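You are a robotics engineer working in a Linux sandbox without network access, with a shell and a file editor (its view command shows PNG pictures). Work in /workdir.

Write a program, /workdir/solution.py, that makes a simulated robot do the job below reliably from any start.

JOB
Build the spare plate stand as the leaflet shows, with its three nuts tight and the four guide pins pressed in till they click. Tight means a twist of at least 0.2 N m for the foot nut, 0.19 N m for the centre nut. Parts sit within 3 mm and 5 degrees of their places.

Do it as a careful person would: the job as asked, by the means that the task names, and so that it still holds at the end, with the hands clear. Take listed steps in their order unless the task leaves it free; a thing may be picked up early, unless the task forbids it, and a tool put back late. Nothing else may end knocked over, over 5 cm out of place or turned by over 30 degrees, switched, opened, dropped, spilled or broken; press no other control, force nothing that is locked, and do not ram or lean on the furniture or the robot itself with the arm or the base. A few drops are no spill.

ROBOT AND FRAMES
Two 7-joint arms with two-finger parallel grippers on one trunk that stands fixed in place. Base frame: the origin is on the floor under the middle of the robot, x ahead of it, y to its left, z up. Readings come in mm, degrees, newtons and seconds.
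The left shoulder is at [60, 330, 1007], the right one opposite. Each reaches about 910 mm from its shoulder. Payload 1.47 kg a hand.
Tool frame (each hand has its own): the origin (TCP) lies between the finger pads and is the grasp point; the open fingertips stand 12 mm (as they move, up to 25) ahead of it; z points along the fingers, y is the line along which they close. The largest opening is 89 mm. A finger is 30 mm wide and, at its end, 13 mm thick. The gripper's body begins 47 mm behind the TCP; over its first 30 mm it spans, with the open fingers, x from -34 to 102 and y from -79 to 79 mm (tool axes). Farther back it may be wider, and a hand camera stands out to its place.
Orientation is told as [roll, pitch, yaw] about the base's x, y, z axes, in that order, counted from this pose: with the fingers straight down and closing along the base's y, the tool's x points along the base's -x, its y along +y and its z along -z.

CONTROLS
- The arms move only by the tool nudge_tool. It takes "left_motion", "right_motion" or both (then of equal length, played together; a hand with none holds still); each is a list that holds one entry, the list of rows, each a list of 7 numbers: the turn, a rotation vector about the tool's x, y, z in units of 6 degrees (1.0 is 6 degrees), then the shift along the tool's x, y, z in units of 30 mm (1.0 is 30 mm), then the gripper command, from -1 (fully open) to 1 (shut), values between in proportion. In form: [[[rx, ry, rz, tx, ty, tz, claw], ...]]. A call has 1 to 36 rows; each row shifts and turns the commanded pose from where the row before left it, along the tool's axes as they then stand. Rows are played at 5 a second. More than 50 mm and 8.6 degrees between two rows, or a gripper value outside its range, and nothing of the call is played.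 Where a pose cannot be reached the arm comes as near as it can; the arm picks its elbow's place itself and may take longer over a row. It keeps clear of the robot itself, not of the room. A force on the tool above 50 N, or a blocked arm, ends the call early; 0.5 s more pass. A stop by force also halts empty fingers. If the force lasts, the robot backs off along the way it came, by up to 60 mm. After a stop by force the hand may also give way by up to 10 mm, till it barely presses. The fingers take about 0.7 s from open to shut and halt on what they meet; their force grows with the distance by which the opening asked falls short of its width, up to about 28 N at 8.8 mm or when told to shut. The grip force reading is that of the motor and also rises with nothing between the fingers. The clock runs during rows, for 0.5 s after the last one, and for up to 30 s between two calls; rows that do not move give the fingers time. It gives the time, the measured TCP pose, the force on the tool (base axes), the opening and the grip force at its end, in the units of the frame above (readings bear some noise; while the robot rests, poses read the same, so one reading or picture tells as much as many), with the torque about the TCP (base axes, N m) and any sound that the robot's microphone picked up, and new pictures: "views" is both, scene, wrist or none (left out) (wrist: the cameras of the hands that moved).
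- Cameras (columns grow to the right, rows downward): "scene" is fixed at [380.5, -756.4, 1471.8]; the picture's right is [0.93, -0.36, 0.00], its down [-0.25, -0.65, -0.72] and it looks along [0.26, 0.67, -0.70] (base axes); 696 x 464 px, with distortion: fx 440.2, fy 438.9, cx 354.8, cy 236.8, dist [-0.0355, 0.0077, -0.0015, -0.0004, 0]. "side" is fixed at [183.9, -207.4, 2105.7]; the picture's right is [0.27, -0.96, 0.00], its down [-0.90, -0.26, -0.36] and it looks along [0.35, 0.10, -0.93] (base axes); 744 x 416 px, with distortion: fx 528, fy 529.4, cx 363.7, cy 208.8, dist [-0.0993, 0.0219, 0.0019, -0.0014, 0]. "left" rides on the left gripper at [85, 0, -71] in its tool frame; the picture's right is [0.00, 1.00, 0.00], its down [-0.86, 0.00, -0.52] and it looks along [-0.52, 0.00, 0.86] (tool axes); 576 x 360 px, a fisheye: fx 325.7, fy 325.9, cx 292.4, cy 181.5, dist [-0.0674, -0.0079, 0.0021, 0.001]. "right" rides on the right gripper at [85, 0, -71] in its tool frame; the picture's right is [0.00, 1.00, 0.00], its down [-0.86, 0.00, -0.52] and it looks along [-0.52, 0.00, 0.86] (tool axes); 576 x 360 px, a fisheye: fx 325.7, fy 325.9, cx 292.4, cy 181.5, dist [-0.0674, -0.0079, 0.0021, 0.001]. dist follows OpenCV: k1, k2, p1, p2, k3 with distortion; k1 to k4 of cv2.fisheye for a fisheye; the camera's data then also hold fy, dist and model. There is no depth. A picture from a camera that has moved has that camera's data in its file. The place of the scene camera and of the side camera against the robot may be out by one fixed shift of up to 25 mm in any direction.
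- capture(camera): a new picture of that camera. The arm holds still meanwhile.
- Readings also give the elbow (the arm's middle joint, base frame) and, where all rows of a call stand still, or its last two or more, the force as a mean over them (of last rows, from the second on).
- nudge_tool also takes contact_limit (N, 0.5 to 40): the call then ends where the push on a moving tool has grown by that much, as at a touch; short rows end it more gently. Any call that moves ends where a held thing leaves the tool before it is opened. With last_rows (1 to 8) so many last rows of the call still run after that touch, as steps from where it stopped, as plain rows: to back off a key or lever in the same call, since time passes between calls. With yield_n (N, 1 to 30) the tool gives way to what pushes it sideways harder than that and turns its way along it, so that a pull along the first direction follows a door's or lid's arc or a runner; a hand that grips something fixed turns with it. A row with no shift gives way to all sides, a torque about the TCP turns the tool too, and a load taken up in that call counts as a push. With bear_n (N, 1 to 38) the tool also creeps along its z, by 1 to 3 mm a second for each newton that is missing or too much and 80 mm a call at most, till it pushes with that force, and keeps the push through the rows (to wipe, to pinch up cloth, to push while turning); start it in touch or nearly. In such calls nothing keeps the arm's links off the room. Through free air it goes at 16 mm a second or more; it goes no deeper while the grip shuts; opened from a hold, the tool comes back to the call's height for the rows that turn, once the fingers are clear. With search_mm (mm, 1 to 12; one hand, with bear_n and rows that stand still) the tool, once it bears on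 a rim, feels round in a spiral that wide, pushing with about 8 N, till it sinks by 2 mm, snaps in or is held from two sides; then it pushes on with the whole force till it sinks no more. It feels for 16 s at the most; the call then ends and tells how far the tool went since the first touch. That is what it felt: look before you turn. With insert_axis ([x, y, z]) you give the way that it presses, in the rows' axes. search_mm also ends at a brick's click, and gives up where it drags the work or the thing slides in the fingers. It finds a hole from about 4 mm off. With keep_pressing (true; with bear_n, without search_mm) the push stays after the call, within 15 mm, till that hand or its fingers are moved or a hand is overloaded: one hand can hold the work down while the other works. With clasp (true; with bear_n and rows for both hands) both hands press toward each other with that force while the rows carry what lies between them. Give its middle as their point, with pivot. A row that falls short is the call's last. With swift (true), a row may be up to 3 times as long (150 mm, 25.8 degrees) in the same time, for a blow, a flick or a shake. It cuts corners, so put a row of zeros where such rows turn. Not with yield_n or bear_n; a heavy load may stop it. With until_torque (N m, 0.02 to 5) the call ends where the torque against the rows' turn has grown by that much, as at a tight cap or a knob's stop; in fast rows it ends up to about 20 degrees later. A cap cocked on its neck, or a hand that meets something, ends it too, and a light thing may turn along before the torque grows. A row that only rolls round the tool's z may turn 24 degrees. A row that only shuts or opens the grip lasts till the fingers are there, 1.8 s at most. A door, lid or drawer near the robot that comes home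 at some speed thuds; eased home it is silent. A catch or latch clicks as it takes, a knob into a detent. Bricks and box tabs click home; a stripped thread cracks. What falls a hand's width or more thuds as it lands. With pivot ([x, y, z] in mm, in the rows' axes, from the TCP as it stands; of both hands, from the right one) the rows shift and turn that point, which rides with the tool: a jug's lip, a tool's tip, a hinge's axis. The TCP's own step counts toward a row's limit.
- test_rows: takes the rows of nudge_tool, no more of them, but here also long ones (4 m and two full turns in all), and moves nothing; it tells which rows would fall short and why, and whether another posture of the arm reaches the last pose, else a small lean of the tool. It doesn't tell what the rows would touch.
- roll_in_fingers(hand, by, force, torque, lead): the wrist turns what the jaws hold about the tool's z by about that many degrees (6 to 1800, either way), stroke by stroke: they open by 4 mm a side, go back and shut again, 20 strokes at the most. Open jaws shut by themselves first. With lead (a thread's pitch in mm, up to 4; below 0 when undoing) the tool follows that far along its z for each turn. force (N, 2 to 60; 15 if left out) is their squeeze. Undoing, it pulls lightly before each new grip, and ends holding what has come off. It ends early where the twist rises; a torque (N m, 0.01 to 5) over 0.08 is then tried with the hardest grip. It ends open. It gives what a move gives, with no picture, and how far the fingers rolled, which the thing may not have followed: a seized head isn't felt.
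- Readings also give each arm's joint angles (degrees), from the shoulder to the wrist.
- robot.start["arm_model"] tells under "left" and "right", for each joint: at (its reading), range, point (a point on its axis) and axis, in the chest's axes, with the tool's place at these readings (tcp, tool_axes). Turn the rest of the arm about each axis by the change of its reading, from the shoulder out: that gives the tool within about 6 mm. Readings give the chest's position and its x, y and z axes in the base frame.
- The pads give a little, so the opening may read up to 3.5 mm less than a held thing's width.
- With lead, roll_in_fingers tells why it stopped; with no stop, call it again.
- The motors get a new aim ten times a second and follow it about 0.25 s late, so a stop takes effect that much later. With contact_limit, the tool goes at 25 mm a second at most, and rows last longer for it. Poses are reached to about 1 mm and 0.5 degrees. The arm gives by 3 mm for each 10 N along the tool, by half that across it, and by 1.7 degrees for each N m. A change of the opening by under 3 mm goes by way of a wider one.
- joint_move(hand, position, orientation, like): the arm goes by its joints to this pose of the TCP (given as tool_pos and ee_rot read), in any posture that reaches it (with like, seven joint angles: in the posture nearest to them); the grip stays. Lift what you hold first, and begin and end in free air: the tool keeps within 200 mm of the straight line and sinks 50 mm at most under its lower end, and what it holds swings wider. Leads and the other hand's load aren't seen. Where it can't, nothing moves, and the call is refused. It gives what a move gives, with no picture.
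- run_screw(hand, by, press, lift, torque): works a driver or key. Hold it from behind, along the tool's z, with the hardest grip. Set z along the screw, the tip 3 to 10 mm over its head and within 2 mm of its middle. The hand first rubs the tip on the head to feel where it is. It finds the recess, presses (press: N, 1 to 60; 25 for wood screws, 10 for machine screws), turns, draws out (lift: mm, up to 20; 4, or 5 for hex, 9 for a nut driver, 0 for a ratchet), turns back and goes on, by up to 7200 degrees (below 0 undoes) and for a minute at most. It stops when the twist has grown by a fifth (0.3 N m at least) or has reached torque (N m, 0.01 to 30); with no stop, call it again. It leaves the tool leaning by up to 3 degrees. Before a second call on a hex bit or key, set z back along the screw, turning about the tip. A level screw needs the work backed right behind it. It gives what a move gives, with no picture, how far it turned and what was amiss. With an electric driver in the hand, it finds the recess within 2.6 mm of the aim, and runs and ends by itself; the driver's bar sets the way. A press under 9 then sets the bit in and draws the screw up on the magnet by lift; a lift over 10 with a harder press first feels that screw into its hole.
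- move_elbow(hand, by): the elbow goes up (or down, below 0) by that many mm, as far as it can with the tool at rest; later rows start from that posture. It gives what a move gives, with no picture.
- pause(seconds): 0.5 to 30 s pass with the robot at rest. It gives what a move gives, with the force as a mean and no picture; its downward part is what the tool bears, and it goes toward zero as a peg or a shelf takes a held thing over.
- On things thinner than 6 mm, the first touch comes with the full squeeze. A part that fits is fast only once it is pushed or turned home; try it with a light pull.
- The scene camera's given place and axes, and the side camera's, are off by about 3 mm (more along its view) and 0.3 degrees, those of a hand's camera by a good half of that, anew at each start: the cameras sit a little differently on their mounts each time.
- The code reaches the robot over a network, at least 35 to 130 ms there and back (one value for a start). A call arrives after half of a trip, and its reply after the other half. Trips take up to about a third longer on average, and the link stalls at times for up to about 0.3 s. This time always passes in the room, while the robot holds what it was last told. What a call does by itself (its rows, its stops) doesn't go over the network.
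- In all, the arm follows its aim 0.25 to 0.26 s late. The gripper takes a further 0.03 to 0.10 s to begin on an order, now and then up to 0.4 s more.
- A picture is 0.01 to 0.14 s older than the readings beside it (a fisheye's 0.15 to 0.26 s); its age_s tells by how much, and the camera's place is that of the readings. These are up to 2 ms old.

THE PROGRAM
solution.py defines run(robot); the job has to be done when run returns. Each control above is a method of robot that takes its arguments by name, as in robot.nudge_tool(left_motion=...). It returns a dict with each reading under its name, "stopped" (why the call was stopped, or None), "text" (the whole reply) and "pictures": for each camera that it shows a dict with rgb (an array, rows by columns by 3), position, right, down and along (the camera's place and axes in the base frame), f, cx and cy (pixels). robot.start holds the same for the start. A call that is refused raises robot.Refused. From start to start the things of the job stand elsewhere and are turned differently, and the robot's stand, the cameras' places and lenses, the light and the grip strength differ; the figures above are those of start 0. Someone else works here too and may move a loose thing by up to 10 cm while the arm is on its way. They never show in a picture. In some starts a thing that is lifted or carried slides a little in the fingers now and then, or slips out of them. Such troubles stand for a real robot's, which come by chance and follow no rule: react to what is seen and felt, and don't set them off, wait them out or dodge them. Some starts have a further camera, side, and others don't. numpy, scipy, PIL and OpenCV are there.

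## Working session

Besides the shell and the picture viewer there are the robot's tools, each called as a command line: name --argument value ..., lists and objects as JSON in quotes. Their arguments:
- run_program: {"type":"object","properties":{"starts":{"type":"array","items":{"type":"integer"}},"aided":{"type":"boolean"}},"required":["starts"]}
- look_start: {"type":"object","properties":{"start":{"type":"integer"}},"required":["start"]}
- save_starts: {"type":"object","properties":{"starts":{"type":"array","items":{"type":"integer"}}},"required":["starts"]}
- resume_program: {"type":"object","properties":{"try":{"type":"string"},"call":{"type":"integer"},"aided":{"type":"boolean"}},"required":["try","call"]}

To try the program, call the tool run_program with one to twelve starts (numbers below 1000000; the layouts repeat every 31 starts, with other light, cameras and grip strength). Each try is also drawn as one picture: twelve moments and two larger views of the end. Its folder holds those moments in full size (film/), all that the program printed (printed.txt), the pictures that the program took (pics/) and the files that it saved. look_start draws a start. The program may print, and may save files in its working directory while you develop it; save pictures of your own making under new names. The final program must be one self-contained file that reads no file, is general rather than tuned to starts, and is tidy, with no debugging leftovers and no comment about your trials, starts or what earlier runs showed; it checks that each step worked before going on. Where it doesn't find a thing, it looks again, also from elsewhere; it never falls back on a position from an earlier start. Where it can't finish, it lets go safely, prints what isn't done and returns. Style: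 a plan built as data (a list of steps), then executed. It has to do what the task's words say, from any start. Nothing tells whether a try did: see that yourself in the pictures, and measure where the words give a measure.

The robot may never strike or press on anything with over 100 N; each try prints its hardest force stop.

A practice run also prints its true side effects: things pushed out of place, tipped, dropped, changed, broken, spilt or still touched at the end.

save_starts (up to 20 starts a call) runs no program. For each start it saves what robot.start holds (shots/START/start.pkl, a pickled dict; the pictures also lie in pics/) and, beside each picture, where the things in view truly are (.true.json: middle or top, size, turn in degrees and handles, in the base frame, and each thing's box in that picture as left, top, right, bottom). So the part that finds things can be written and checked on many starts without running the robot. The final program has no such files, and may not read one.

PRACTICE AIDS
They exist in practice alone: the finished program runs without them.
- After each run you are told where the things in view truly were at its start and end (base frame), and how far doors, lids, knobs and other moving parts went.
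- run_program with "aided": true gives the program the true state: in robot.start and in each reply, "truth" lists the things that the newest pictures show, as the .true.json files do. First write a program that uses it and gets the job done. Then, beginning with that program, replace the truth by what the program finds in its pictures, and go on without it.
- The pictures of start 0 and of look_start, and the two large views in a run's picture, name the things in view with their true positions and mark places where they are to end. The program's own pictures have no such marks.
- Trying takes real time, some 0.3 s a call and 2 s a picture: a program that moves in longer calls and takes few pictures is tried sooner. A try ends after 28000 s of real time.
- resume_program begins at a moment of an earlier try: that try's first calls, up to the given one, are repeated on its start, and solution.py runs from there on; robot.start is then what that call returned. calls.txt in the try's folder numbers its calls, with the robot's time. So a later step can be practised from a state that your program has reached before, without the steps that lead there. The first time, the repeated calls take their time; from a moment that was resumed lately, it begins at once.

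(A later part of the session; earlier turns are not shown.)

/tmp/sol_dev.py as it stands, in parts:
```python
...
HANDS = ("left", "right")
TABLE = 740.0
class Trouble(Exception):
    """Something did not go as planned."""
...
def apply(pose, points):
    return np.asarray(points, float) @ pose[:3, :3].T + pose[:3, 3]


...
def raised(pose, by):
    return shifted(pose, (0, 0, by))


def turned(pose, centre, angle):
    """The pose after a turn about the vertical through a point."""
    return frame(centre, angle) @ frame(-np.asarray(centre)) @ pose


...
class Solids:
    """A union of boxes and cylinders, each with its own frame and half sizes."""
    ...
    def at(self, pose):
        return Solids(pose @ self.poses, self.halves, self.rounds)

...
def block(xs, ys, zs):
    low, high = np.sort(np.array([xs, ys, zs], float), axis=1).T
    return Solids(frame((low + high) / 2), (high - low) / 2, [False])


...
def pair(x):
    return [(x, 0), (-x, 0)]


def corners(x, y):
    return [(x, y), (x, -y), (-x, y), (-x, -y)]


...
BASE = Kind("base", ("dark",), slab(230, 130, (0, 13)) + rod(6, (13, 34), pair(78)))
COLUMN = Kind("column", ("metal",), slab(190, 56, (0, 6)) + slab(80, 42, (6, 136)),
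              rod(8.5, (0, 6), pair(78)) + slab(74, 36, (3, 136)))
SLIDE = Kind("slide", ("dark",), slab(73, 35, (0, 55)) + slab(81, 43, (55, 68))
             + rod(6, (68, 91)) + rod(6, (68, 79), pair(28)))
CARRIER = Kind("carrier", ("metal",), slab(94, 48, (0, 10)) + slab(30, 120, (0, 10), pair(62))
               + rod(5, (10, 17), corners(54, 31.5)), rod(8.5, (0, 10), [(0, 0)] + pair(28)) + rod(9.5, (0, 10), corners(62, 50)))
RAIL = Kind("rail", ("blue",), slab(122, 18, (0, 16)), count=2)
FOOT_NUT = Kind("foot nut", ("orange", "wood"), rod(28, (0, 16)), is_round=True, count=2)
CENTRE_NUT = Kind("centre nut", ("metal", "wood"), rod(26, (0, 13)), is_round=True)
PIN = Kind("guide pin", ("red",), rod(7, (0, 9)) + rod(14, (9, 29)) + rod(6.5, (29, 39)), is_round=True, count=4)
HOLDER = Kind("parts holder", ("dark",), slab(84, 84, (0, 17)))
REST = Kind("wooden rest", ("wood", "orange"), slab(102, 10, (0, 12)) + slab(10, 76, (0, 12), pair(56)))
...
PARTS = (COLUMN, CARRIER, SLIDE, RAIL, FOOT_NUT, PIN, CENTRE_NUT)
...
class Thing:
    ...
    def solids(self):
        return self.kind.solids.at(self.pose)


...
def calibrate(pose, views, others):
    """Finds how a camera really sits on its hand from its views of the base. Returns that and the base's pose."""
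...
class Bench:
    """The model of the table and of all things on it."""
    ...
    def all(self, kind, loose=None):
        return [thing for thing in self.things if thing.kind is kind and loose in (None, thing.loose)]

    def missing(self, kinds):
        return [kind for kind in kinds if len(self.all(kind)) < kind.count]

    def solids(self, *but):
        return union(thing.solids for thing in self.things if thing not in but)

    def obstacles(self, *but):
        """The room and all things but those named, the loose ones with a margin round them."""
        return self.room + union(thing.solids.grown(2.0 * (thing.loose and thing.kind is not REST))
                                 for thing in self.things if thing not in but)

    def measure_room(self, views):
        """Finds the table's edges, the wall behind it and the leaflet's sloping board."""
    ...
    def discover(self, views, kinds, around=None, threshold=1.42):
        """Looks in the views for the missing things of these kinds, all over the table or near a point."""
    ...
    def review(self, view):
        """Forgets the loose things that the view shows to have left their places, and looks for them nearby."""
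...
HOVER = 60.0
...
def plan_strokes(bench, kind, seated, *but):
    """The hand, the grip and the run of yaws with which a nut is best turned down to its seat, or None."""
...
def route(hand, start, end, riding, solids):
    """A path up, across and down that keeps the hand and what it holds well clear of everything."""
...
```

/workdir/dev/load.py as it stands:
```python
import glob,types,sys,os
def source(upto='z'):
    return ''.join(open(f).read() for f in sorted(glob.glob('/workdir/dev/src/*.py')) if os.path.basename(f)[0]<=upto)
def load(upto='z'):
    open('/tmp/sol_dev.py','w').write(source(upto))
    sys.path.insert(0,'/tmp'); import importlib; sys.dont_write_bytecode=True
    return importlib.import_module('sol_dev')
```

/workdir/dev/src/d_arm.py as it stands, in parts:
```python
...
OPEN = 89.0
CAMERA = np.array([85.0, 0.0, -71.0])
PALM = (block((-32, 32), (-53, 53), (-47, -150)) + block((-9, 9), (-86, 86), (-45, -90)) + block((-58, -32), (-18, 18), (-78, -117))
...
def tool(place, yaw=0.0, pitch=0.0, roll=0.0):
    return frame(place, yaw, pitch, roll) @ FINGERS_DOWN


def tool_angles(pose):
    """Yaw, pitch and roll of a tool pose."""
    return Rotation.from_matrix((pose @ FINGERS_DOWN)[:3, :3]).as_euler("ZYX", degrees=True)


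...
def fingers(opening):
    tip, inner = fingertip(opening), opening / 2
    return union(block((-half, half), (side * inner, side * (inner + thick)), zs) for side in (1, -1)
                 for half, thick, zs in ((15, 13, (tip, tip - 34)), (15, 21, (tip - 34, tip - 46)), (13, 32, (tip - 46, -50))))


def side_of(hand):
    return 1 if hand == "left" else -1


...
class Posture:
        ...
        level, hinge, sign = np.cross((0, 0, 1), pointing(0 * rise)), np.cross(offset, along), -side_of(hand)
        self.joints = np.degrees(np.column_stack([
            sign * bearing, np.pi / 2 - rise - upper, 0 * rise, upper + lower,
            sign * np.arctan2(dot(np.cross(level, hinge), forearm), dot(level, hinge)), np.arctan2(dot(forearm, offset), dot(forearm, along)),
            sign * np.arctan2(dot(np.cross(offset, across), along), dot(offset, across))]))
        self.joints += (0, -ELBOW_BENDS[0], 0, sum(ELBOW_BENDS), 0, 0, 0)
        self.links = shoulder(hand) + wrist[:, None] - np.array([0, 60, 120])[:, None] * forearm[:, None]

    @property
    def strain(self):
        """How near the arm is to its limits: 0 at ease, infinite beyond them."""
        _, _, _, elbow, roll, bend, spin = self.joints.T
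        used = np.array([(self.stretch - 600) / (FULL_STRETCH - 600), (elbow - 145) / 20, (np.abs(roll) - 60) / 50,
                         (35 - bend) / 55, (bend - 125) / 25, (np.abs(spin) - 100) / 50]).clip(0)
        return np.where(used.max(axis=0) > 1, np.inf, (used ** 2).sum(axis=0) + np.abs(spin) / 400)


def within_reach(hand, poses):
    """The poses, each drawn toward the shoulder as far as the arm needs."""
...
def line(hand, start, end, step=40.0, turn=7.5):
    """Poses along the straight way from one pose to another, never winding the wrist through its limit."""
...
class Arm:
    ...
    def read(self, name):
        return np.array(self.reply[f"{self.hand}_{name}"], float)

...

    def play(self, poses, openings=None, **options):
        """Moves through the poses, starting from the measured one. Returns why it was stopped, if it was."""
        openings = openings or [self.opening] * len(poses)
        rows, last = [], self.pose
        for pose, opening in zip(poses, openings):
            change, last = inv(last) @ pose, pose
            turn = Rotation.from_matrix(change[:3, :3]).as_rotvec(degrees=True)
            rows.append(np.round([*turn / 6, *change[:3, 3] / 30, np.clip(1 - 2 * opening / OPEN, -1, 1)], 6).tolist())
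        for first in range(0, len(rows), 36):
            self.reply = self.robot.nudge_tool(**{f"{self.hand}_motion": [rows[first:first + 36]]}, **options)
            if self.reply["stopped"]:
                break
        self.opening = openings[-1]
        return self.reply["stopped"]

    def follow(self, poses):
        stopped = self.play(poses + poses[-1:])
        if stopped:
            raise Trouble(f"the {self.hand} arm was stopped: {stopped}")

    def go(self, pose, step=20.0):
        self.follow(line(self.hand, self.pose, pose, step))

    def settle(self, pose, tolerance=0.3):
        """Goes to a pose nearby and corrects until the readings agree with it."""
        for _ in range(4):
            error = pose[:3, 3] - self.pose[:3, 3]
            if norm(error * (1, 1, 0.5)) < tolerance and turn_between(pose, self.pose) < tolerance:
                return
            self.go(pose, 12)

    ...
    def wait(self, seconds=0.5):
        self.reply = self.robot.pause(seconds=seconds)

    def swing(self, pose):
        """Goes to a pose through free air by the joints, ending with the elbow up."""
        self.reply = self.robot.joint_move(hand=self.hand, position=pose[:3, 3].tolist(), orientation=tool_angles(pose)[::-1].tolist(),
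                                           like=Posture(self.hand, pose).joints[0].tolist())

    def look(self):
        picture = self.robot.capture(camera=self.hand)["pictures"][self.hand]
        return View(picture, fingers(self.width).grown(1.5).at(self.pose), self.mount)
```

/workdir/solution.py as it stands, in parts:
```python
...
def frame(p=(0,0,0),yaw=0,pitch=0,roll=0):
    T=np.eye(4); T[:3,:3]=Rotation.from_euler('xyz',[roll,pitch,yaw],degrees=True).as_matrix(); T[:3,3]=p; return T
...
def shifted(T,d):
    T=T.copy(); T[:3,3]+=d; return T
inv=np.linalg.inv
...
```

```bash
cd /workdir; python - <<'E'
import re
p='dev/src/d_arm.py'; s=open(p).read()
s=s.replace('''    def look(self):
        picture''','''    def look(self):
        self.wait()
        picture''')
s=s.replace('''    def play(self, poses,''','''    @property
    def force(self):
        return self.read("ft_force")

    def torque_about(self, point):
        """The torque on the tool about the vertical through a point, in N m."""
        return self.read("torque")[2] + np.cross(self.pose[:3, 3] - point, self.force)[2] / 1000

    def play(self, poses,''')
s=s.replace('''    def settle(self,''','''    def feel(self, pose, limit):
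        """Goes straight toward a pose until the tool meets that much resistance. Returns whether it did."""
        return bool(self.play(line(self.hand, self.pose, pose, 4), contact_limit=limit))

    def settle(self,''')
s=s.replace('''def side_of(hand):''','''def camera_pose(target, distance, yaw=180.0, pitch=31.0):
    """The tool pose at which its camera looks at a target from a distance; straight down unless told otherwise."""
    return tool(target, yaw, pitch) @ frame(-CAMERA - distance * CAMERA_AXIS)


def side_of(hand):''')
s=s.replace('CAMERA = np.array([85.0, 0.0, -71.0])','CAMERA, CAMERA_AXIS = np.array([85.0, 0.0, -71.0]), np.array([-0.515, 0.0, 0.857])')
open(p,'w').write(s)
E
cat > dev/src/g_job.py <<'E'


# ---------------------------------------------------------------- the work

@dataclass(eq=False)
class Seat:
    """A part's place on its parent, the height above that at which the two meet, and that at which it rests when set down."""
    kind: Kind
    parent: Kind
    place: tuple
    entry: float
    proud: float = 0.0


HIGH_LOOKOUTS = ((620, 330), (620, -330), (560, 100), (560, -100), (700, 450), (700, -450))
LOOKOUTS = {"left": ((60, 340), (170, 220), (150, 20), (20, 130)), "right": ((20, -450), (0, -280), (110, -130))}
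SCATTER = ((0, 0), (0, 0), (1, 0), (-1, 0), (0, 1), (0, -1))


class Job:
    def __init__(self, robot):
        self.arms = {hand: Arm(robot, hand) for hand in HANDS}
        self.arm, self.bench, self.seated = None, Bench(), {}
        self.load = self.grasp = self.sighting = None

    # ---- getting about

    def use(self, hand):
        if self.arm and self.arm.hand != hand:
            self.park()
        self.arm = self.arms[hand]
        return self.arm

    def park(self):
        self.arm.opening = OPEN
        self.travel(tool((400, 450 * side_of(self.arm.hand), 1080), 180))

    def travel(self, pose):
        arm, riding = self.arm, fingers(max(self.arm.opening, self.arm.width))
        if self.load:
            riding += self.load.kind.solids.at(inv(self.grasp))
        arm.follow(route(arm.hand, arm.pose, pose, riding, self.bench.obstacles(self.load)))

    def look_from(self, hand, pose):
        self.use(hand).opening = OPEN
        self.travel(within_reach(hand, [pose])[0])
        return self.arm.look()

    # ---- finding things

    @property
    def base(self):
        return self.bench.all(BASE)[0]

    def lookout(self, offset):
        return camera_pose(self.base.place + (*offset, 0), 400)

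    def find_base(self):
        views = []
        for x, y in HIGH_LOOKOUTS:
            arm, pose = self.arms["left" if y > 0 else "right"], camera_pose((x, y, TABLE), 540)
            if len(views) < 2:
                arm.swing(pose)
                views.append(arm.look())
            else:
                views.append(self.look_from(arm.hand, pose))
            if len(views) > 1:
                self.bench = Bench()
                self.bench.measure_room(views)
                self.bench.discover(views, [BASE])
                if self.bench.all(BASE):
                    return
        raise Trouble("the base is nowhere to be seen")

    def survey(self):
        """Looks over the whole table, checks how each camera sits on its hand, and finds all things."""
        views, base = [], self.base
        for hand, offsets in LOOKOUTS.items():
            side = side_of(hand)
            poses = [self.lookout(offset) for offset in offsets]
            poses += [camera_pose(base.place + (0, 30 * side, 13), 300, 180 + turn * side, 9) for turn in (0, 90, -90)]
            own = [self.look_from(hand, pose) for pose in poses]
            self.arm.mount, base.pose, support = calibrate(base.pose, own[-3:], Solids())
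            if support < 0.5:
                raise Trouble(f"the {hand} camera does not show the base clearly")
            for view in own:
                view.mount = self.arm.mount
            views += own
        self.bench.discover(views, (COLUMN, CARRIER, SLIDE, HOLDER, REST, RAIL, FOOT_NUT, PIN, CENTRE_NUT))

    def search(self):
        """Looks again, from one place after another, for any part whose place is not known."""
        views = []
        places = [(hand, offset) for hand, offsets in LOOKOUTS.items() for offset in offsets]
        for hand, offset in sorted(places, key=lambda place: self.arms[place[0]] is not self.arm):
            if not self.bench.missing(PARTS):
                return
            views.append(self.look_from(hand, self.lookout(offset)))
            self.bench.review(views[-1])
            self.bench.discover(views, self.bench.missing(PARTS))

    # ---- picking up

    def approach(self, move):
        """Brings the open hand round the part. Returns False if things are no longer where the plan took them to be."""
        thing, arm = move.thing, self.use(move.hand)
        arm.opening = move.grip.opening
        self.travel(raised(thing.pose @ move.held, HOVER))
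        view = arm.look()
        if self.bench.review(view):
            return False
        pose, support = self.bench.fit(thing, [view], 6)
        if support < 0.5:
            self.bench.things.remove(thing)
            return False
        shift, thing.pose = np.abs(apply(pose, thing.kind.skin) - apply(thing.pose, thing.kind.skin)).max(), pose
        if shift > 4:
            return False
        target = thing.pose @ move.held
        arm.settle(raised(target, HOVER / 2), 1.0)
        if arm.feel(target, 8):
            raise Trouble(f"the hand met something on its way down to the {thing.kind.name}")
        arm.settle(target, 0.5)
        return True

    def take(self, move):
        """Shuts the hand on the part and sees how it sits between the fingers."""
        thing, arm = move.thing, self.arm
        arm.grip(0)
        if not -5 < arm.width - move.grip.width < 2.5:
            self.bench.things.remove(thing)
            raise Trouble(f"the fingers did not get hold of the {thing.kind.name}")
        view = arm.look()
        thing.pose, _ = self.bench.fit(thing, [view], 3)
        self.load, self.grasp = thing, inv(thing.pose) @ arm.pose
        self.sighting = inv(view.pose) @ self.see_load(view, thing.pose), inv(view.pose) @ thing.pose

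    def see_load(self, view, guess):
        return refine(self.load.kind, guess, [view], self.bench.solids(self.load), (3, 0.5, 3, 0.5, 3, 0.5), pivot=self.arm.pose)[0]

    # ---- setting down

    def take_aim(self, parent):
        """Sees in one picture how the load sits in the hand and where its parent stands."""
        arm, (seen, true) = self.arm, self.sighting
        view = arm.look()
        self.load.pose = self.see_load(view, view.pose @ seen) @ inv(seen) @ true
        self.grasp = inv(self.load.pose) @ arm.pose
        if parent:
            parent.pose, _ = refine(parent.kind, parent.pose, [view], self.bench.solids(parent), (2, 2, 0.7, 0.1, 0.1, 1.5), (6, 4, 3, 2, 2))

    def let_go(self, opening, rise):
        arm = self.arm
        self.load.pose, self.load = arm.pose @ inv(self.grasp), None
        arm.grip(opening)
        arm.go(raised(arm.pose, rise))

    def set_aside(self, move):
        arm, thing = self.arm, self.load
        self.travel(raised(move.goal, 25) @ self.grasp)
        self.take_aim(None)
        arm.settle(raised(move.goal, 6) @ self.grasp, 1.0)
        arm.feel(raised(move.goal, -3) @ self.grasp, 4)
        self.let_go(move.grip.opening, HOVER)
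        thing.pose = move.goal

    def set_in(self, move, seat):
        arm, thing, parent = self.arm, self.load, self.bench.all(seat.parent)[0]
        inside = inv(parent.pose) @ move.goal

        def over(height, offset=(0, 0)):
            return shifted(parent.pose @ inside, (*offset, height)) @ self.grasp

        self.travel(over(seat.entry + 20))
        self.take_aim(parent)
        for offset in SCATTER:
            arm.settle(over(seat.entry + 6), 0.6)
            self.take_aim(parent)
            arm.settle(over(seat.entry + 2, offset))
            arm.feel(over(seat.proud - 2, offset), 8)
            height = (arm.pose @ inv(self.grasp) - parent.pose @ inside)[2, 3]
            if height < seat.proud + 2:
                self.let_go(move.grip.opening, seat.entry + 20)
                thing.pose, thing.loose, self.seated[seat] = raised(parent.pose @ inside, seat.proud), False, thing
                return
        raise Trouble(f"the {thing.kind.name} does not go into its place")

    def carry_out(self, move, seat=None):
        if self.approach(move):
            self.take(move)
            self.arm.go(raised(self.arm.pose, 25), 12)
            if move.purpose == "fit":
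                self.set_in(move, seat)
            else:
                self.set_aside(move)

    # ---- the steps

    def place_of(self, seat):
        return self.bench.all(seat.parent)[0].pose @ frame(seat.place)

    def fit(self, seat):
        for _ in range(8):
            self.search()
            move = plan_move(self.bench, self.bench.all(seat.kind, loose=True), self.place_of(seat), seat.entry + 20)
            if move is None:
                raise Trouble(f"no {seat.kind.name} can be reached")
            self.carry_out(move, seat)
            if seat in self.seated:
                return
        raise Trouble(f"the {seat.kind.name} is still not in its place")

    def tighten(self, seat, torque=0.33):
        nut, place = self.seated[seat], self.place_of(seat)
        hand, grip, first, last = plan_strokes(self.bench, seat.kind, place, nut)
        arm, height = self.use(hand), seat.proud

        def around(yaw):
            return frame(place[:3, 3] + (0, 0, height), yaw) @ grip.pose

        arm.opening = grip.opening
        self.travel(raised(around(first), 25))
        arm.feel(around(first), 8)
        for _ in range(80):
            arm.settle(around(first), 1.0)
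            yaws = np.linspace(first, last, math.ceil((first - last) / 8) + 1)
            if arm.play([around(yaw) for yaw in yaws], [0] * len(yaws), until_torque=0.15):
                break
            height = max(0, height - (first - last) / 360)
            yaws = np.linspace(last, first, math.ceil((first - last) / 20) + 1)
            arm.play([arm.pose] + [around(yaw) for yaw in yaws[1:]], [grip.opening] * len(yaws), swift=True)
        for _ in range(30):
            arm.wait()
            note("torque", arm.torque_about(place[:3, 3]), tool_angles(arm.pose)[0], arm.force)
            if -arm.torque_about(place[:3, 3]) > torque:
                break
            arm.play([turned(arm.pose, place[:3, 3], -2)])
        nut.pose = place
        arm.grip(grip.opening)
        arm.go(raised(arm.pose, 30))


COLUMN_SEAT = Seat(COLUMN, BASE, (0, 0, 13), 21)
FOOT_NUT_SEATS = [Seat(FOOT_NUT, BASE, (x, y, 19), 15, 6) for x, y in pair(78)]
SLIDE_SEAT = Seat(SLIDE, COLUMN, (0, 0, 81), 55)
CARRIER_SEAT = Seat(CARRIER, SLIDE, (0, 0, 68), 23)
CENTRE_NUT_SEAT = Seat(CENTRE_NUT, SLIDE, (0, 0, 78), 13, 5)
RAIL_SEATS = [Seat(RAIL, CARRIER, (0, y, 10), 7) for y in (31.5, -31.5)]
PIN_SEATS = [Seat(PIN, CARRIER, (x, y, 1), 9, 3) for x, y in corners(62, 50)]

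PLAN = [
    ("find the base", Job.find_base),
    ("find the parts", Job.survey),
    ("set the column on the base", Job.fit, COLUMN_SEAT),
    ("put the slide in the column", Job.fit, SLIDE_SEAT),
    ("lay the carrier on the slide", Job.fit, CARRIER_SEAT),
    ("put on the centre nut", Job.fit, CENTRE_NUT_SEAT),
    ("tighten the centre nut", Job.tighten, CENTRE_NUT_SEAT),
    ("lay a rail", Job.fit, RAIL_SEATS[0]),
    ("lay a rail", Job.fit, RAIL_SEATS[1]),
    ("put in a pin", Job.fit, PIN_SEATS[0]),
]


def run(robot):
    job = Job(robot)
    for title, action, *details in PLAN:
        action(job, *details)
E
cat > dev/debug.py <<'E'


# ======== dev only
import pickle, time, base64, zlib, traceback, sys
np.set_printoptions(precision=2, suppress=True, linewidth=200)
LOG = []
DEV = dict(calls=CALL0, job=None, t=0, truth={})
def note(*a):
    print(f"  [{DEV['calls']} {DEV['t']:.0f}]", *[np.round(x, 2) if isinstance(x, (float, np.ndarray)) else x for x in a], flush=True)
def six(P):
    return np.r_[P[:3, 3], Rotation.from_matrix(P[:3, :3]).as_euler('xyz', degrees=True)]
class Spy:
    def __init__(s, robot): s.r = robot; s.start = robot.start; s.Refused = robot.Refused
    def __getattr__(s, name):
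        def call(**k):
            r = getattr(s.r, name)(**k); DEV['calls'] += 1; DEV['t'] = r.get('time', DEV['t']) or DEV['t']
            h = 'left' if 'left_motion' in k else 'right' if 'right_motion' in k else k.get('hand') or (DEV['job'].arm.hand if DEV['job'].arm else 'left')
            if name == 'capture':
                DEV['pic'] = r['pictures'][k['camera']]; DEV['truth'] = r.get('truth')
            else:
                extra = [l[:160] for l in r['text'].split('\n') if l and not l.startswith(('left_', 'right_', 'time', 'chest', 'left joints', 'right joints', 'stopped in'))]
                opts = {a: b for a, b in k.items() if 'motion' not in a and a not in ('hand', 'like', 'position', 'orientation')}
                n = len(k[h + '_motion'][0]) if name == 'nudge_tool' else ''
                msg = f"{name[:5]} {h[0]}{n} {opts or ''} {r[h + '_tool_pos']} {r[h + '_ee_rot']} F{r[h + '_ft_force']} T{r[h + '_torque']} w{r[h + '_gripper_width']} {r[h + '_finger_force']} {(r['stopped'] or '')[:170]} {extra or ''}"
                CALLS.write(f"{DEV['calls']} {DEV['t']} {msg}\n"); CALLS.flush()
            return r
        return call
CALLS = open('trace.txt', 'w')
_print = print
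def print(*a, **k):
    k.pop('flush', None); _print(*a, **k, file=CALLS); CALLS.flush()
    if not (a and str(a[0]).startswith('  [')): _print(*a, **k)
_look = Arm.look
def look(self):
    v = _look(self); j = DEV['job']
    LOG.append(dict(call=DEV['calls'], hand=self.hand, pic=DEV['pic'], pose=self.pose, width=self.width, mount=self.mount, truth=DEV['truth'], by=sys._getframe(1).f_code.co_name,
                    things=[(t.kind.name, t.pose.copy(), t.loose, t is j.load) for t in j.bench.things]))
    return v
Arm.look = look
_refine = refine
def refine(kind, pose, views, *a, **k):
    P, s = _refine(kind, pose, views, *a, **k)
    who = sys._getframe(1).f_code.co_name; who2 = sys._getframe(2).f_code.co_name
    if who2 != 'discover':
        ref = k.get('pivot', frame(pose[:3, 3])); ref = frame(pose[:3, 3]) @ np.block([[ref[:3, :3], np.zeros((3, 1))], [np.zeros((1, 3)), np.ones((1, 1))]])
        note('fit', who2, who, kind.name, six(P), 'change', six(inv(ref) @ P @ inv(pose) @ ref), 'sup', float(s))
        if LOG: LOG[-1].setdefault('fits', []).append((kind.name, pose.copy(), P.copy(), s, who))
    return P, s
_plan_move = plan_move
def plan_move(*a, **k):
    t = time.process_time(); m = _plan_move(*a, **k)
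    if m: note('plan', m.purpose, m.hand, m.thing.kind.name, six(m.thing.pose), 'lean', tool_angles(m.grip.pose)[1], 'cost', float(m.cost), 'goal', m.goal[:3, 3], 'cpu', time.process_time() - t)
    return m
KINDS = {k.name: k for k in globals().values() if isinstance(k, Kind)}
def seats(): return list({id(d): d for st in FULL_PLAN for d in st[2:] if isinstance(d, Seat)}.values())
def freeze(job):
    b = job.bench
    return dict(things=[(t.kind.name, t.pose, t.loose) for t in b.things], room=(b.room.poses, b.room.halves, b.room.rounds), xs=b.xs, ys=b.ys,
                seated={(s.kind.name, s.place): b.things.index(t) for s, t in job.seated.items() if t in b.things}, arm=job.arm and job.arm.hand,
                arms={h: (a.opening, a.mount) for h, a in job.arms.items()})
def thaw(job, d):
    b = job.bench; b.things = [Thing(KINDS[n], p, l) for n, p, l in d['things']]; b.room = Solids(*d['room']); b.xs, b.ys = d['xs'], d['ys']
    job.seated = {s: b.things[d['seated'][s.kind.name, s.place]] for s in seats() if (s.kind.name, s.place) in d['seated']}
    job.arm = job.arms.get(d['arm'])
    for h, a in job.arms.items(): a.opening, a.mount = d['arms'][h]
FULL_PLAN = list(PLAN); STATES = {}
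def wrapped(i, title, action):
    def f(job, *d):
        print(f"STEP {i} call {DEV['calls']} t {DEV['t']:.0f} real {time.time() - T0:.0f} {title}", flush=True) if VERBOSE else note(f'STEP {i} {title}')
        STATES.setdefault(i, (DEV['calls'], freeze(job))); pickle.dump(STATES, open('states.pkl', 'wb'))
        action(job, *d)
        if i == 1:
            for t in job.bench.things: note(t.kind.name, six(t.pose))
            note('mounts', *[six(a.mount) for a in job.arms.values()])
    return f
PLAN = [(st[0], wrapped(i, st[0], st[1]), *st[2:]) for i, st in enumerate(PLAN)][FIRST:LAST]
_init = Job.__init__
def init(self, robot):
    _init(self, robot); DEV['job'] = self
    if STATE: thaw(self, pickle.loads(zlib.decompress(base64.b64decode(STATE))))
Job.__init__ = init
_run = run
def run(robot):
    global T0
    T0 = time.time()
    try:
        (EXPERIMENT if 'EXPERIMENT' in globals() else _run)(Spy(robot))
    except Exception:
        print(traceback.format_exc()[-1500:])
    print(f"END call {DEV['calls']} t {DEV['t']:.0f} real {time.time() - T0:.0f} cpu {time.process_time():.0f}")
    try: STATES['end'] = (DEV['calls'], freeze(DEV['job'])); pickle.dump(STATES, open('states.pkl', 'wb'))
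    except Exception: pass
    for e in LOG: e['pic'] = dict(e['pic'], rgb=cv2.imencode('.png', np.asarray(e['pic']['rgb'], np.uint8))[1])
    pickle.dump(LOG, open('views.pkl', 'wb'))
E
cat > dev/mk.py <<'E'
# usage: mk.py [final] | [from=RUN:STEP] [last=N] [exp=file] [quiet]
import sys,pickle,base64,zlib
sys.path.insert(0,'/workdir/dev')
from load import source
a=dict(x.split('=') if '=' in x else (x,1) for x in sys.argv[1:])
s=source()
if 'final' not in a:
    first,state,call=0,'',0
    if 'from' in a:
        run,step=a['from'].split(':'); step=step if step=='end' else int(step)
        call,d=pickle.load(open(f'/workdir/runs/{run}/states.pkl','rb'))[step]; first=int(a.get('first',0 if step=='end' else step))
        state=base64.b64encode(zlib.compress(pickle.dumps(d))).decode(); print('resume',run,'call',call)
    s+=f"\n\nFIRST,LAST,CALL0,STATE,VERBOSE={first},{a.get('last')},{call},'{state}',{'quiet' not in a}\n"+open('/workdir/dev/debug.py').read()
    if 'exp' in a: s+=open(a['exp']).read()
open('/workdir/solution.py','w').write(s); compile(s,'solution.py','exec')
E
python dev/mk.py; OMP_NUM_THREADS=1 python -c "
import os; os.chdir('/tmp'); exec(open('/workdir/solution.py').read()); print(camera_pose((620,330,740),540), camera_pose((500,0,753),300,180,9))"
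```

```text
[[   0.86   -0.      0.52  583.74]
 [  -0.     -1.     -0.    330.  ]
 [   0.52    0.     -0.86 1175.27]
 [   0.      0.      0.      1.  ]] [[  0.99  -0.     0.16 539.53]
 [ -0.    -1.    -0.    -0.  ]
 [  0.16   0.    -0.99 947.68]
 [  0.     0.     0.     1.  ]]
```

```bash
cd /workdir; python - <<'E'
p='dev/src/g_job.py'; s=open(p).read()
s=s.replace("180 + turn * side, 9)","180 + turn * side, 15)")
s=s.replace('''    ("put the slide in the column"''','''    ("put on a foot nut", Job.fit, FOOT_NUT_SEATS[0]),
    ("tighten a foot nut", Job.tighten, FOOT_NUT_SEATS[0]),
    ("put on a foot nut", Job.fit, FOOT_NUT_SEATS[1]),
    ("tighten a foot nut", Job.tighten, FOOT_NUT_SEATS[1]),
    ("put the slide in the column"''')
open(p,'w').write(s)
E
python dev/mk.py
```

```text
(no output)
```

run_program --starts '[1,2,11]' --aided true

```text
start 1: the program ran to its end; ended at 121 s after 58 calls; force stops 0; side effects: none; picture: runs/012_start1/film.png
truly, at the start (base frame, mm): stand column middle [688.0, 232.0, 808.0], turned -69.0 degrees; stand slide middle [860.0, 172.0, 785.0], turned -156.0 degrees; nest carrier middle [609.0, -315.0, 755.0], turned 91.0 degrees; nest rail middle [528.0, 136.0, 748.0], turned 82.0 degrees; nest rail middle [809.0, 50.0, 748.0], turned -4.0 degrees; foot nut middle [540.0, 347.0, 748.0], turned -166.0 degrees; foot nut middle [708.0, -79.0, 748.0], turned 150.0 degrees; centre nut middle [688.0, 6.0, 746.0], turned 108.0 degrees; guide pin middle [506.0, -435.0, 759.0], turned 67.0 degrees; guide pin middle [620.0, -580.0, 759.0], turned -121.0 degrees; guide pin middle [500.0, -395.0, 759.0], turned 17.0 degrees; guide pin middle [503.0, -495.0, 759.0], turned -142.0 degrees; stand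 base middle [580.0, -75.0, 757.0], turned -90.0 degrees; wooden rest middle [556.0, -288.0, 746.0], turned -115.0 degrees; parts holder middle [580.0, -480.0, 748.0], turned -90.0 degrees
truly, at the end (base frame, mm): stand column middle [612.0, -13.0, 821.0], turned -87.0 degrees; stand slide middle [860.0, 172.0, 785.0], turned -156.0 degrees; nest carrier middle [609.0, -315.0, 755.0], turned 91.0 degrees; nest rail middle [528.0, 136.0, 748.0], turned 82.0 degrees; nest rail middle [809.0, 50.0, 748.0], turned -4.0 degrees; foot nut middle [540.0, 347.0, 748.0], turned -166.0 degrees; foot nut middle [708.0, -79.0, 748.0], turned 150.0 degrees; centre nut middle [688.0, 6.0, 746.0], turned 108.0 degrees; guide pin middle [506.0, -435.0, 759.0], turned 67.0 degrees; guide pin middle [620.0, -580.0, 759.0], turned -121.0 degrees; guide pin middle [500.0, -395.0, 759.0], turned 17.0 degrees; guide pin middle [503.0, -495.0, 759.0], turned -142.0 degrees; stand base middle [580.0, -75.0, 757.0], turned -90.0 degrees; wooden rest middle [556.0, -288.0, 746.0], turned -115.0 degrees; leaflet middle [814.0, -339.0, 873.0], turned -93.0 degrees; parts holder middle [580.0, -480.0, 748.0], turned -90.0 degrees
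STEP 0 call 0 t 0 real 0 find the base
STEP 1 call 6 t 10 real 20 find the parts
STEP 2 call 46 t 79 real 129 set the column on the base
Traceback (most recent call last):
  File "solution.py", line 1318, in run
    (EXPERIMENT if 'EXPERIMENT' in globals() else _run)(Spy(robot))
    ~~~~~~~~~~~~~~~~~~~~~~~~~~~~~~~~~~~~~~~~~~~~~~~~~~~^^^^^^^^^^^^
  File "solution.py", line 1228, in run
    action(job, *details)
    ~~~~~~^^^^^^^^^^^^^^^
  File "solution.py", line 1302, in f
    action(job, *d)
    ~~~~~~^^^^^^^^^
  File "solution.py", line 1164, in fit
    self.carry_out(move, seat)
    ~~~~~~~~~~~~~~^^^^^^^^^^^^
  File "solution.py", line 1149, in carry_out
    self.set_in(move, seat)
    ~~~~~~~~~~~^^^^^^^^^^^^
  File "solution.py", line 1130, in set_in
    self.travel(over(seat.entry + 20))
    ~~~~~~~~~~~^^^^^^^^^^^^^^^^^^^^^^^
  File "solution.py", line 998, in travel
    arm.follow(route(arm.hand, arm.pose, pose, riding, self.bench.obstacles(self.load)))
    ~~~~~~~~~~^^^^^^^^^^^^^^^^^^^^^^^^^^^^^^^^^^^^^^^^^^^^^^^^^^^^^^^^^^^^^^^^^^^^^^^^^^
  File "solution.py", line 632, in follow
    raise Trouble(f"the {self.hand} arm was stopped: {stopped}")
<run_path>.Trouble: the left arm was stopped: stopped in row 14 (left hand): the held thing left the tool; the commanded pose is now the measured one

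END call 58 t 121 real 164 cpu 31

start 2: the program ran to its end; ended at 179 s after 118 calls; force stops 0; side effects: ps column is still touched; picture: runs/012_start2/film.png
truly, at the start (base frame, mm): stand column middle [775.0, 385.0, 808.0], turned 82.0 degrees; stand slide middle [611.0, 322.0, 785.0], turned 55.0 degrees; nest carrier middle [557.0, -149.0, 760.0], turned -90.0 degrees; nest rail middle [555.0, 503.0, 748.0], turned -123.0 degrees; nest rail middle [693.0, 463.0, 748.0], turned -82.0 degrees; foot nut middle [637.0, 240.0, 748.0], turned -89.0 degrees; foot nut middle [806.0, 199.0, 748.0], turned -106.0 degrees; centre nut middle [533.0, 120.0, 746.0], turned 68.0 degrees; guide pin middle [725.0, -211.0, 759.0], turned -171.0 degrees; guide pin middle [729.0, -403.0, 759.0], turned -52.0 degrees; guide pin middle [692.0, -230.0, 759.0], turned -114.0 degrees; guide pin middle [679.0, -109.0, 759.0], turned 175.0 degrees; wooden rest middle [590.0, -158.0, 746.0], turned -72.0 degrees; stand base middle [630.0, 75.0, 757.0], turned -90.0 degrees; parts holder middle [630.0, -330.0, 748.0], turned -90.0 degrees
truly, at the end (base frame, mm): stand column middle [629.0, 74.0, 842.0], turned -92.0 degrees; stand slide middle [611.0, 322.0, 785.0], turned 55.0 degrees; nest carrier middle [557.0, -149.0, 760.0], turned -90.0 degrees; nest rail middle [555.0, 503.0, 748.0], turned -123.0 degrees; nest rail middle [693.0, 463.0, 748.0], turned -82.0 degrees; foot nut middle [637.0, 240.0, 748.0], turned -89.0 degrees; foot nut middle [806.0, 199.0, 748.0], turned -106.0 degrees; centre nut middle [533.0, 120.0, 746.0], turned 68.0 degrees; guide pin middle [725.0, -211.0, 759.0], turned -171.0 degrees; guide pin middle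 [729.0, -403.0, 759.0], turned -52.0 degrees; guide pin middle [692.0, -230.0, 759.0], turned -114.0 degrees; guide pin middle [679.0, -109.0, 759.0], turned 175.0 degrees; stand base middle [630.0, 75.0, 757.0], turned -90.0 degrees; wooden rest middle [590.0, -158.0, 746.0], turned -72.0 degrees; leaflet middle [871.0, -190.0, 873.0], turned -92.0 degrees; parts holder middle [630.0, -330.0, 748.0], turned -90.0 degrees
STEP 0 call 0 t 0 real 0 find the base
STEP 1 call 6 t 10 real 21 find the parts
STEP 2 call 46 t 76 real 131 set the column on the base
Traceback (most recent call last):
  File "solution.py", line 1318, in run
    (EXPERIMENT if 'EXPERIMENT' in globals() else _run)(Spy(robot))
    ~~~~~~~~~~~~~~~~~~~~~~~~~~~~~~~~~~~~~~~~~~~~~~~~~~~^^^^^^^^^^^^
  File "solution.py", line 1228, in run
    action(job, *details)
    ~~~~~~^^^^^^^^^^^^^^^
  File "solution.py", line 1302, in f
    action(job, *d)
    ~~~~~~^^^^^^^^^
  File "solution.py", line 1164, in fit
    self.carry_out(move, seat)
    ~~~~~~~~~~~~~~^^^^^^^^^^^^
  File "solution.py", line 1149, in carry_out
    self.set_in(move, seat)
    ~~~~~~~~~~~^^^^^^^^^^^^
  File "solution.py", line 1142, in set_in
    raise Trouble(f"the {thing.kind.name} does not go into its place")
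<run_path>.Trouble: the column does not go into its place

END call 118 t 179 real 250 cpu 33

start 11: the program ran to its end; ended at 270 s after 191 calls; force stops 0; side effects: none; picture: runs/012_start11/film.png
truly, at the start (base frame, mm): stand column middle [683.0, 257.0, 808.0], turned -88.0 degrees; stand slide middle [619.0, 70.0, 785.0], turned -138.0 degrees; nest carrier middle [516.0, -220.0, 756.0], turned -4.0 degrees; nest rail middle [432.0, 333.0, 748.0], turned -60.0 degrees; nest rail middle [550.0, 318.0, 748.0], turned 159.0 degrees; foot nut middle [762.0, -1.0, 748.0], turned -162.0 degrees; foot nut middle [526.0, 249.0, 748.0], turned 165.0 degrees; centre nut middle [440.0, 232.0, 746.0], turned 48.0 degrees; guide pin middle [527.0, -498.0, 759.0], turned 42.0 degrees; guide pin middle [571.0, -62.0, 759.0], turned -157.0 degrees; guide pin middle [383.0, -342.0, 759.0], turned 49.0 degrees; guide pin middle [393.0, -399.0, 759.0], turned -58.0 degrees; tin lid middle [380.0, 638.0, 757.0], turned -90.0 degrees; stand base middle [480.0, 25.0, 757.0], turned -90.0 degrees; wooden rest middle [493.0, -225.0, 746.0], turned -75.0 degrees; steriliser tin middle [380.0, 852.0, 758.0], turned -90.0 degrees
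truly, at the end (base frame, mm): stand column middle [480.0, 25.0, 821.0], turned -90.0 degrees; stand slide middle [619.0, 70.0, 785.0], turned -138.0 degrees; nest carrier middle [516.0, -220.0, 756.0], turned -4.0 degrees; nest rail middle [432.0, 333.0, 748.0], turned -60.0 degrees; nest rail middle [550.0, 318.0, 748.0], turned 159.0 degrees; foot nut middle [617.0, 15.0, 748.0], turned 116.0 degrees; foot nut middle [480.0, 103.0, 773.0], turned 157.0 degrees; centre nut middle [440.0, 232.0, 746.0], turned 48.0 degrees; guide pin middle [527.0, -498.0, 759.0], turned 42.0 degrees; guide pin middle [571.0, -62.0, 759.0], turned -157.0 degrees; guide pin middle [383.0, -342.0, 759.0], turned 49.0 degrees; guide pin middle [393.0, -399.0, 759.0], turned -58.0 degrees; stand base middle [480.0, 25.0, 757.0], turned -90.0 degrees; wooden rest middle [493.0, -225.0, 746.0], turned -75.0 degrees; leaflet middle [734.0, -265.0, 873.0], turned -90.0 degrees; parts holder middle [480.0, -380.0, 748.0], turned -90.0 degrees
STEP 0 call 0 t 0 real 0 find the base
STEP 1 call 6 t 10 real 20 find the parts
STEP 2 call 46 t 76 real 129 set the column on the base
STEP 3 call 73 t 136 real 187 put on a foot nut
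STEP 4 call 110 t 180 real 242 tighten a foot nut
STEP 5 call 179 t 250 real 345 put on a foot nut
Traceback (most recent call last):
  File "solution.py", line 1318, in run
    (EXPERIMENT if 'EXPERIMENT' in globals() else _run)(Spy(robot))
    ~~~~~~~~~~~~~~~~~~~~~~~~~~~~~~~~~~~~~~~~~~~~~~~~~~~^^^^^^^^^^^^
  File "solution.py", line 1228, in run
    action(job, *details)
    ~~~~~~^^^^^^^^^^^^^^^
  File "solution.py", line 1302, in f
    action(job, *d)
    ~~~~~~^^^^^^^^^
  File "solution.py", line 1164, in fit
    self.carry_out(move, seat)
    ~~~~~~~~~~~~~~^^^^^^^^^^^^
  File "solution.py", line 1149, in carry_out
    self.set_in(move, seat)
    ~~~~~~~~~~~^^^^^^^^^^^^
  File "solution.py", line 1130, in set_in
    self.travel(over(seat.entry + 20))
    ~~~~~~~~~~~^^^^^^^^^^^^^^^^^^^^^^^
  File "solution.py", line 998, in travel
    arm.follow(route(arm.hand, arm.pose, pose, riding, self.bench.obstacles(self.load)))
    ~~~~~~~~~~^^^^^^^^^^^^^^^^^^^^^^^^^^^^^^^^^^^^^^^^^^^^^^^^^^^^^^^^^^^^^^^^^^^^^^^^^^
  File "solution.py", line 632, in follow
    raise Trouble(f"the {self.hand} arm was stopped: {stopped}")
<run_path>.Trouble: the left arm was stopped: stopped in row 21 (left hand): the held thing left the tool; the commanded pose is now the measured one

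END call 191 t 270 real 371 cpu 38
```

```bash
cd /workdir; sed -n '/STEP 1/,$p' runs/012_start1/trace.txt | grep -v pause | cut -c1-230 | head -70
```

```text
STEP 1 call 6 t 10 real 20 find the parts
7 19.0 nudge l7  [603.9, 267.2, 1035.9] [-0.1, 31.1, 179.9] F[-0.2, -0.3, -1.1] T[-0.04, 0.0, 0.01] w88.6 0.0  
10 22.4 nudge l7  [715.6, 147.2, 1034.9] [0.5, 30.8, -179.6] F[-0.1, 0.8, -1.1] T[0.0, -0.02, 0.03] w88.6 0.1  
13 26.2 nudge l8  [694.8, -53.8, 1034.3] [-0.4, 30.9, 179.8] F[0.5, -0.5, -0.9] T[-0.02, 0.0, -0.01] w88.6 0.1  
16 29.8 nudge l7  [565.4, 58.6, 1034.6] [0.1, 30.9, -180.0] F[-0.2, -0.1, -0.3] T[-0.02, 0.01, -0.02] w88.6 0.1  
19 33.2 nudge l7  [601.7, -44.6, 950.6] [0.0, 15.1, 180.0] F[-0.5, -0.6, -0.8] T[0.0, 0.0, -0.02] w88.6 0.0  
22 38.2 nudge l15  [580.8, -22.7, 949.8] [-0.1, 14.8, -90.1] F[-0.3, 0.1, -0.3] T[-0.02, 0.05, -0.01] w88.6 0.0  
25 45.4 nudge l26  [581.7, -62.4, 951.4] [0.0, 14.9, 90.1] F[0.5, -0.7, -0.3] T[-0.01, -0.02, 0.0] w88.6 0.1  
28 51.8 nudge l21  [402.1, 451.9, 1082.3] [-0.1, 0.0, -179.9] F[0.7, -0.2, -0.1] T[-0.01, -0.01, 0.01] w88.6 0.1  
29 54.6 nudge r11  [563.2, -524.1, 1034.3] [-0.3, 31.1, 179.8] F[0.4, 0.4, -0.3] T[0.0, 0.0, -0.03] w88.5 0.1  
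32 58.3 nudge r7  [543.7, -354.3, 1035.5] [0.3, 31.0, -179.8] F[-0.2, 0.4, 1.2] T[-0.06, 0.02, -0.01] w88.5 0.0  
35 61.9 nudge r8  [655.0, -204.7, 1033.2] [-0.2, 31.0, -179.9] F[0.1, -0.5, 0.3] T[0.0, 0.0, 0.02] w88.5 0.0  
38 65.5 nudge r8  [598.5, -104.7, 952.7] [0.1, 15.4, -180.0] F[0.1, 0.0, 0.6] T[0.01, 0.0, -0.01] w88.5 0.1  
41 70.5 nudge r15  [580.8, -122.3, 950.7] [0.1, 14.9, 89.9] F[-0.9, -0.4, 0.5] T[0.02, -0.01, -0.01] w88.5 0.1  
44 78.0 nudge r27  [579.8, -85.7, 950.5] [0.0, 14.7, -90.1] F[-1.0, 0.3, 0.0] T[-0.02, 0.0, -0.02] w88.5 0.0  
  [46 79] leaflet [ 816.03 -336.45  740.      0.      0.     86.49]
  [46 79] leaflet's board [ 816.03 -336.45  740.      0.      0.    -93.51]
  [46 79] base [580.31 -74.23 740.     0.     0.    90.05]
  [46 79] column [688.03 232.71 740.     0.     0.   111.13]
  [46 79] carrier [ 608.96 -313.44  747.12    0.08   -5.27   90.88]
  [46 79] slide [859.88 172.61 740.     0.     0.    24.21]
  [46 79] parts holder [ 580.33 -478.86  740.      0.      0.     -0.02]
  [46 79] wooden rest [ 556.34 -288.17  740.      0.      0.     64.43]
  [46 79] rail [527.07 135.73 740.     0.     0.    82.15]
  [46 79] rail [808.91  50.5  740.     0.     0.   176.43]
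  [46 79] foot nut [708.43 -78.79 740.     0.     0.     0.  ]
  [46 79] foot nut [539.46 348.57 740.     0.     0.     0.  ]
  [46 79] guide pin [ 620.28 -579.23  740.      0.      0.      0.  ]
  [46 79] guide pin [ 506.18 -433.66  740.      0.      0.      0.  ]
  [46 79] guide pin [ 503.51 -494.26  740.      0.      0.      0.  ]
  [46 79] guide pin [ 499.93 -394.17  740.      0.      0.      0.  ]
  [46 79] centre nut [687.91   7.84 740.     0.     0.     0.  ]
  [46 79] mounts [ 1.76  1.09 -0.38 -0.02  0.08 -0.  ] [ 0.43  0.5  -3.45 -0.04 -0.01 -0.01]
STEP 2 call 46 t 79 real 129 set the column on the base
  [46 79] plan fit left column [688.03 232.71 740.     0.     0.   111.13] lean 0.0 cost 2.21 goal [580.31 -74.23 753.  ] cpu 0.03
47 103.3 nudge r18  [401.0, -450.7, 1078.6] [-0.2, -0.2, -179.8] F[-0.1, -0.8, 0.4] T[0.03, -0.02, -0.01] w88.5 0.0  
48 107.4 nudge l17  [686.2, 228.5, 922.7] [-0.1, 0.0, 111.0] F[0.1, -0.2, 0.1] T[0.03, -0.02, 0.03] w54.2 0.2  
  [50 108] fit approach fit column [688.46 232.82 740.     0.     0.   111.25] change [0.42 0.11 0.   0.   0.   0.11] sup 0.9
51 110.2 nudge l4  [688.1, 233.4, 893.3] [-0.1, 0.0, 111.0] F[0.4, 1.0, 0.5] T[0.02, -0.02, 0.01] w54.2 0.0  
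52 112.4 nudge l8 {'contact_limit': 8} [687.9, 233.7, 863.8] [0.1, -0.1, 111.5] F[1.0, -0.4, 0.6] T[-0.01, 0.02, -0.05] w54.2 0.1  
53 113.4 nudge l2  [688.4, 232.5, 863.7] [0.0, 0.0, 111.5] F[0.8, 0.7, 0.5] T[0.0, 0.07, -0.04] w54.2 0.1  
54 114.9 nudge l1  [688.5, 232.3, 863.7] [0.1, 0.0, 111.1] F[0.8, -0.1, -0.9] T[0.25, 0.18, 0.02] w42.8 27.3  
  [56 116] fit take fit column [688.98 232.04 740.     0.     0.   111.2 ] change [ 0.52 -0.78  0.    0.    0.   -0.05] sup 0.83
  [56 116] fit take see_load column [688.86 232.45 741.06  -0.03  -0.28 111.21] change [-0.42 -0.03 -1.06  0.03 -0.28 -0.01] sup 0.91
57 117.8 nudge l4  [688.6, 233.1, 887.8] [0.1, -0.1, 111.0] F[0.2, 0.9, -4.7] T[0.01, -0.01, 0.04] w42.8 27.6  
58 121.4 nudge l14  [581.7, -72.9, 920.3] [0.2, 0.3, 90.2] F[0.5, -0.6, 0.2] T[0.02, 0.0, -0.01] w0.4 16.8 stopped in row 14 (left hand): the held thing left the tool; the commanded pose is now the measured one 
Traceback (most recent call last):
  File "solution.py", line 1318, in run
    (EXPERIMENT if 'EXPERIMENT' in globals() else _run)(Spy(robot))
    ~~~~~~~~~~~~~~~~~~~~~~~~~~~~~~~~~~~~~~~~~~~~~~~~~~~^^^^^^^^^^^^
  File "solution.py", line 1228, in run
    action(job, *details)
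    ~~~~~~^^^^^^^^^^^^^^^
  File "solution.py", line 1302, in f
    action(job, *d)
    ~~~~~~^^^^^^^^^
  File "solution.py", line 1164, in fit
    self.carry_out(move, seat)
    ~~~~~~~~~~~~~~^^^^^^^^^^^^
  File "solution.py", line 1149, in carry_out
    self.set_in(move, seat)
    ~~~~~~~~~~~^^^^^^^^^^^^
  File "solution.py", line 1130, in set_in
    self.travel(over(seat.entry + 20))
    ~~~~~~~~~~~^^^^^^^^^^^^^^^^^^^^^^^
  File "solution.py", line 998, in travel
    arm.follow(route(arm.hand, arm.pose, pose, riding, self.bench.obstacles(self.load)))
    ~~~~~~~~~~^^^^^^^^^^^^^^^^^^^^^^^^^^^^^^^^^^^^^^^^^^^^^^^^^^^^^^^^^^^^^^^^^^^^^^^^^^
  File "solution.py", line 632, in follow
    raise Trouble(f"the {self.hand} arm was stopped: {stopped}")
```

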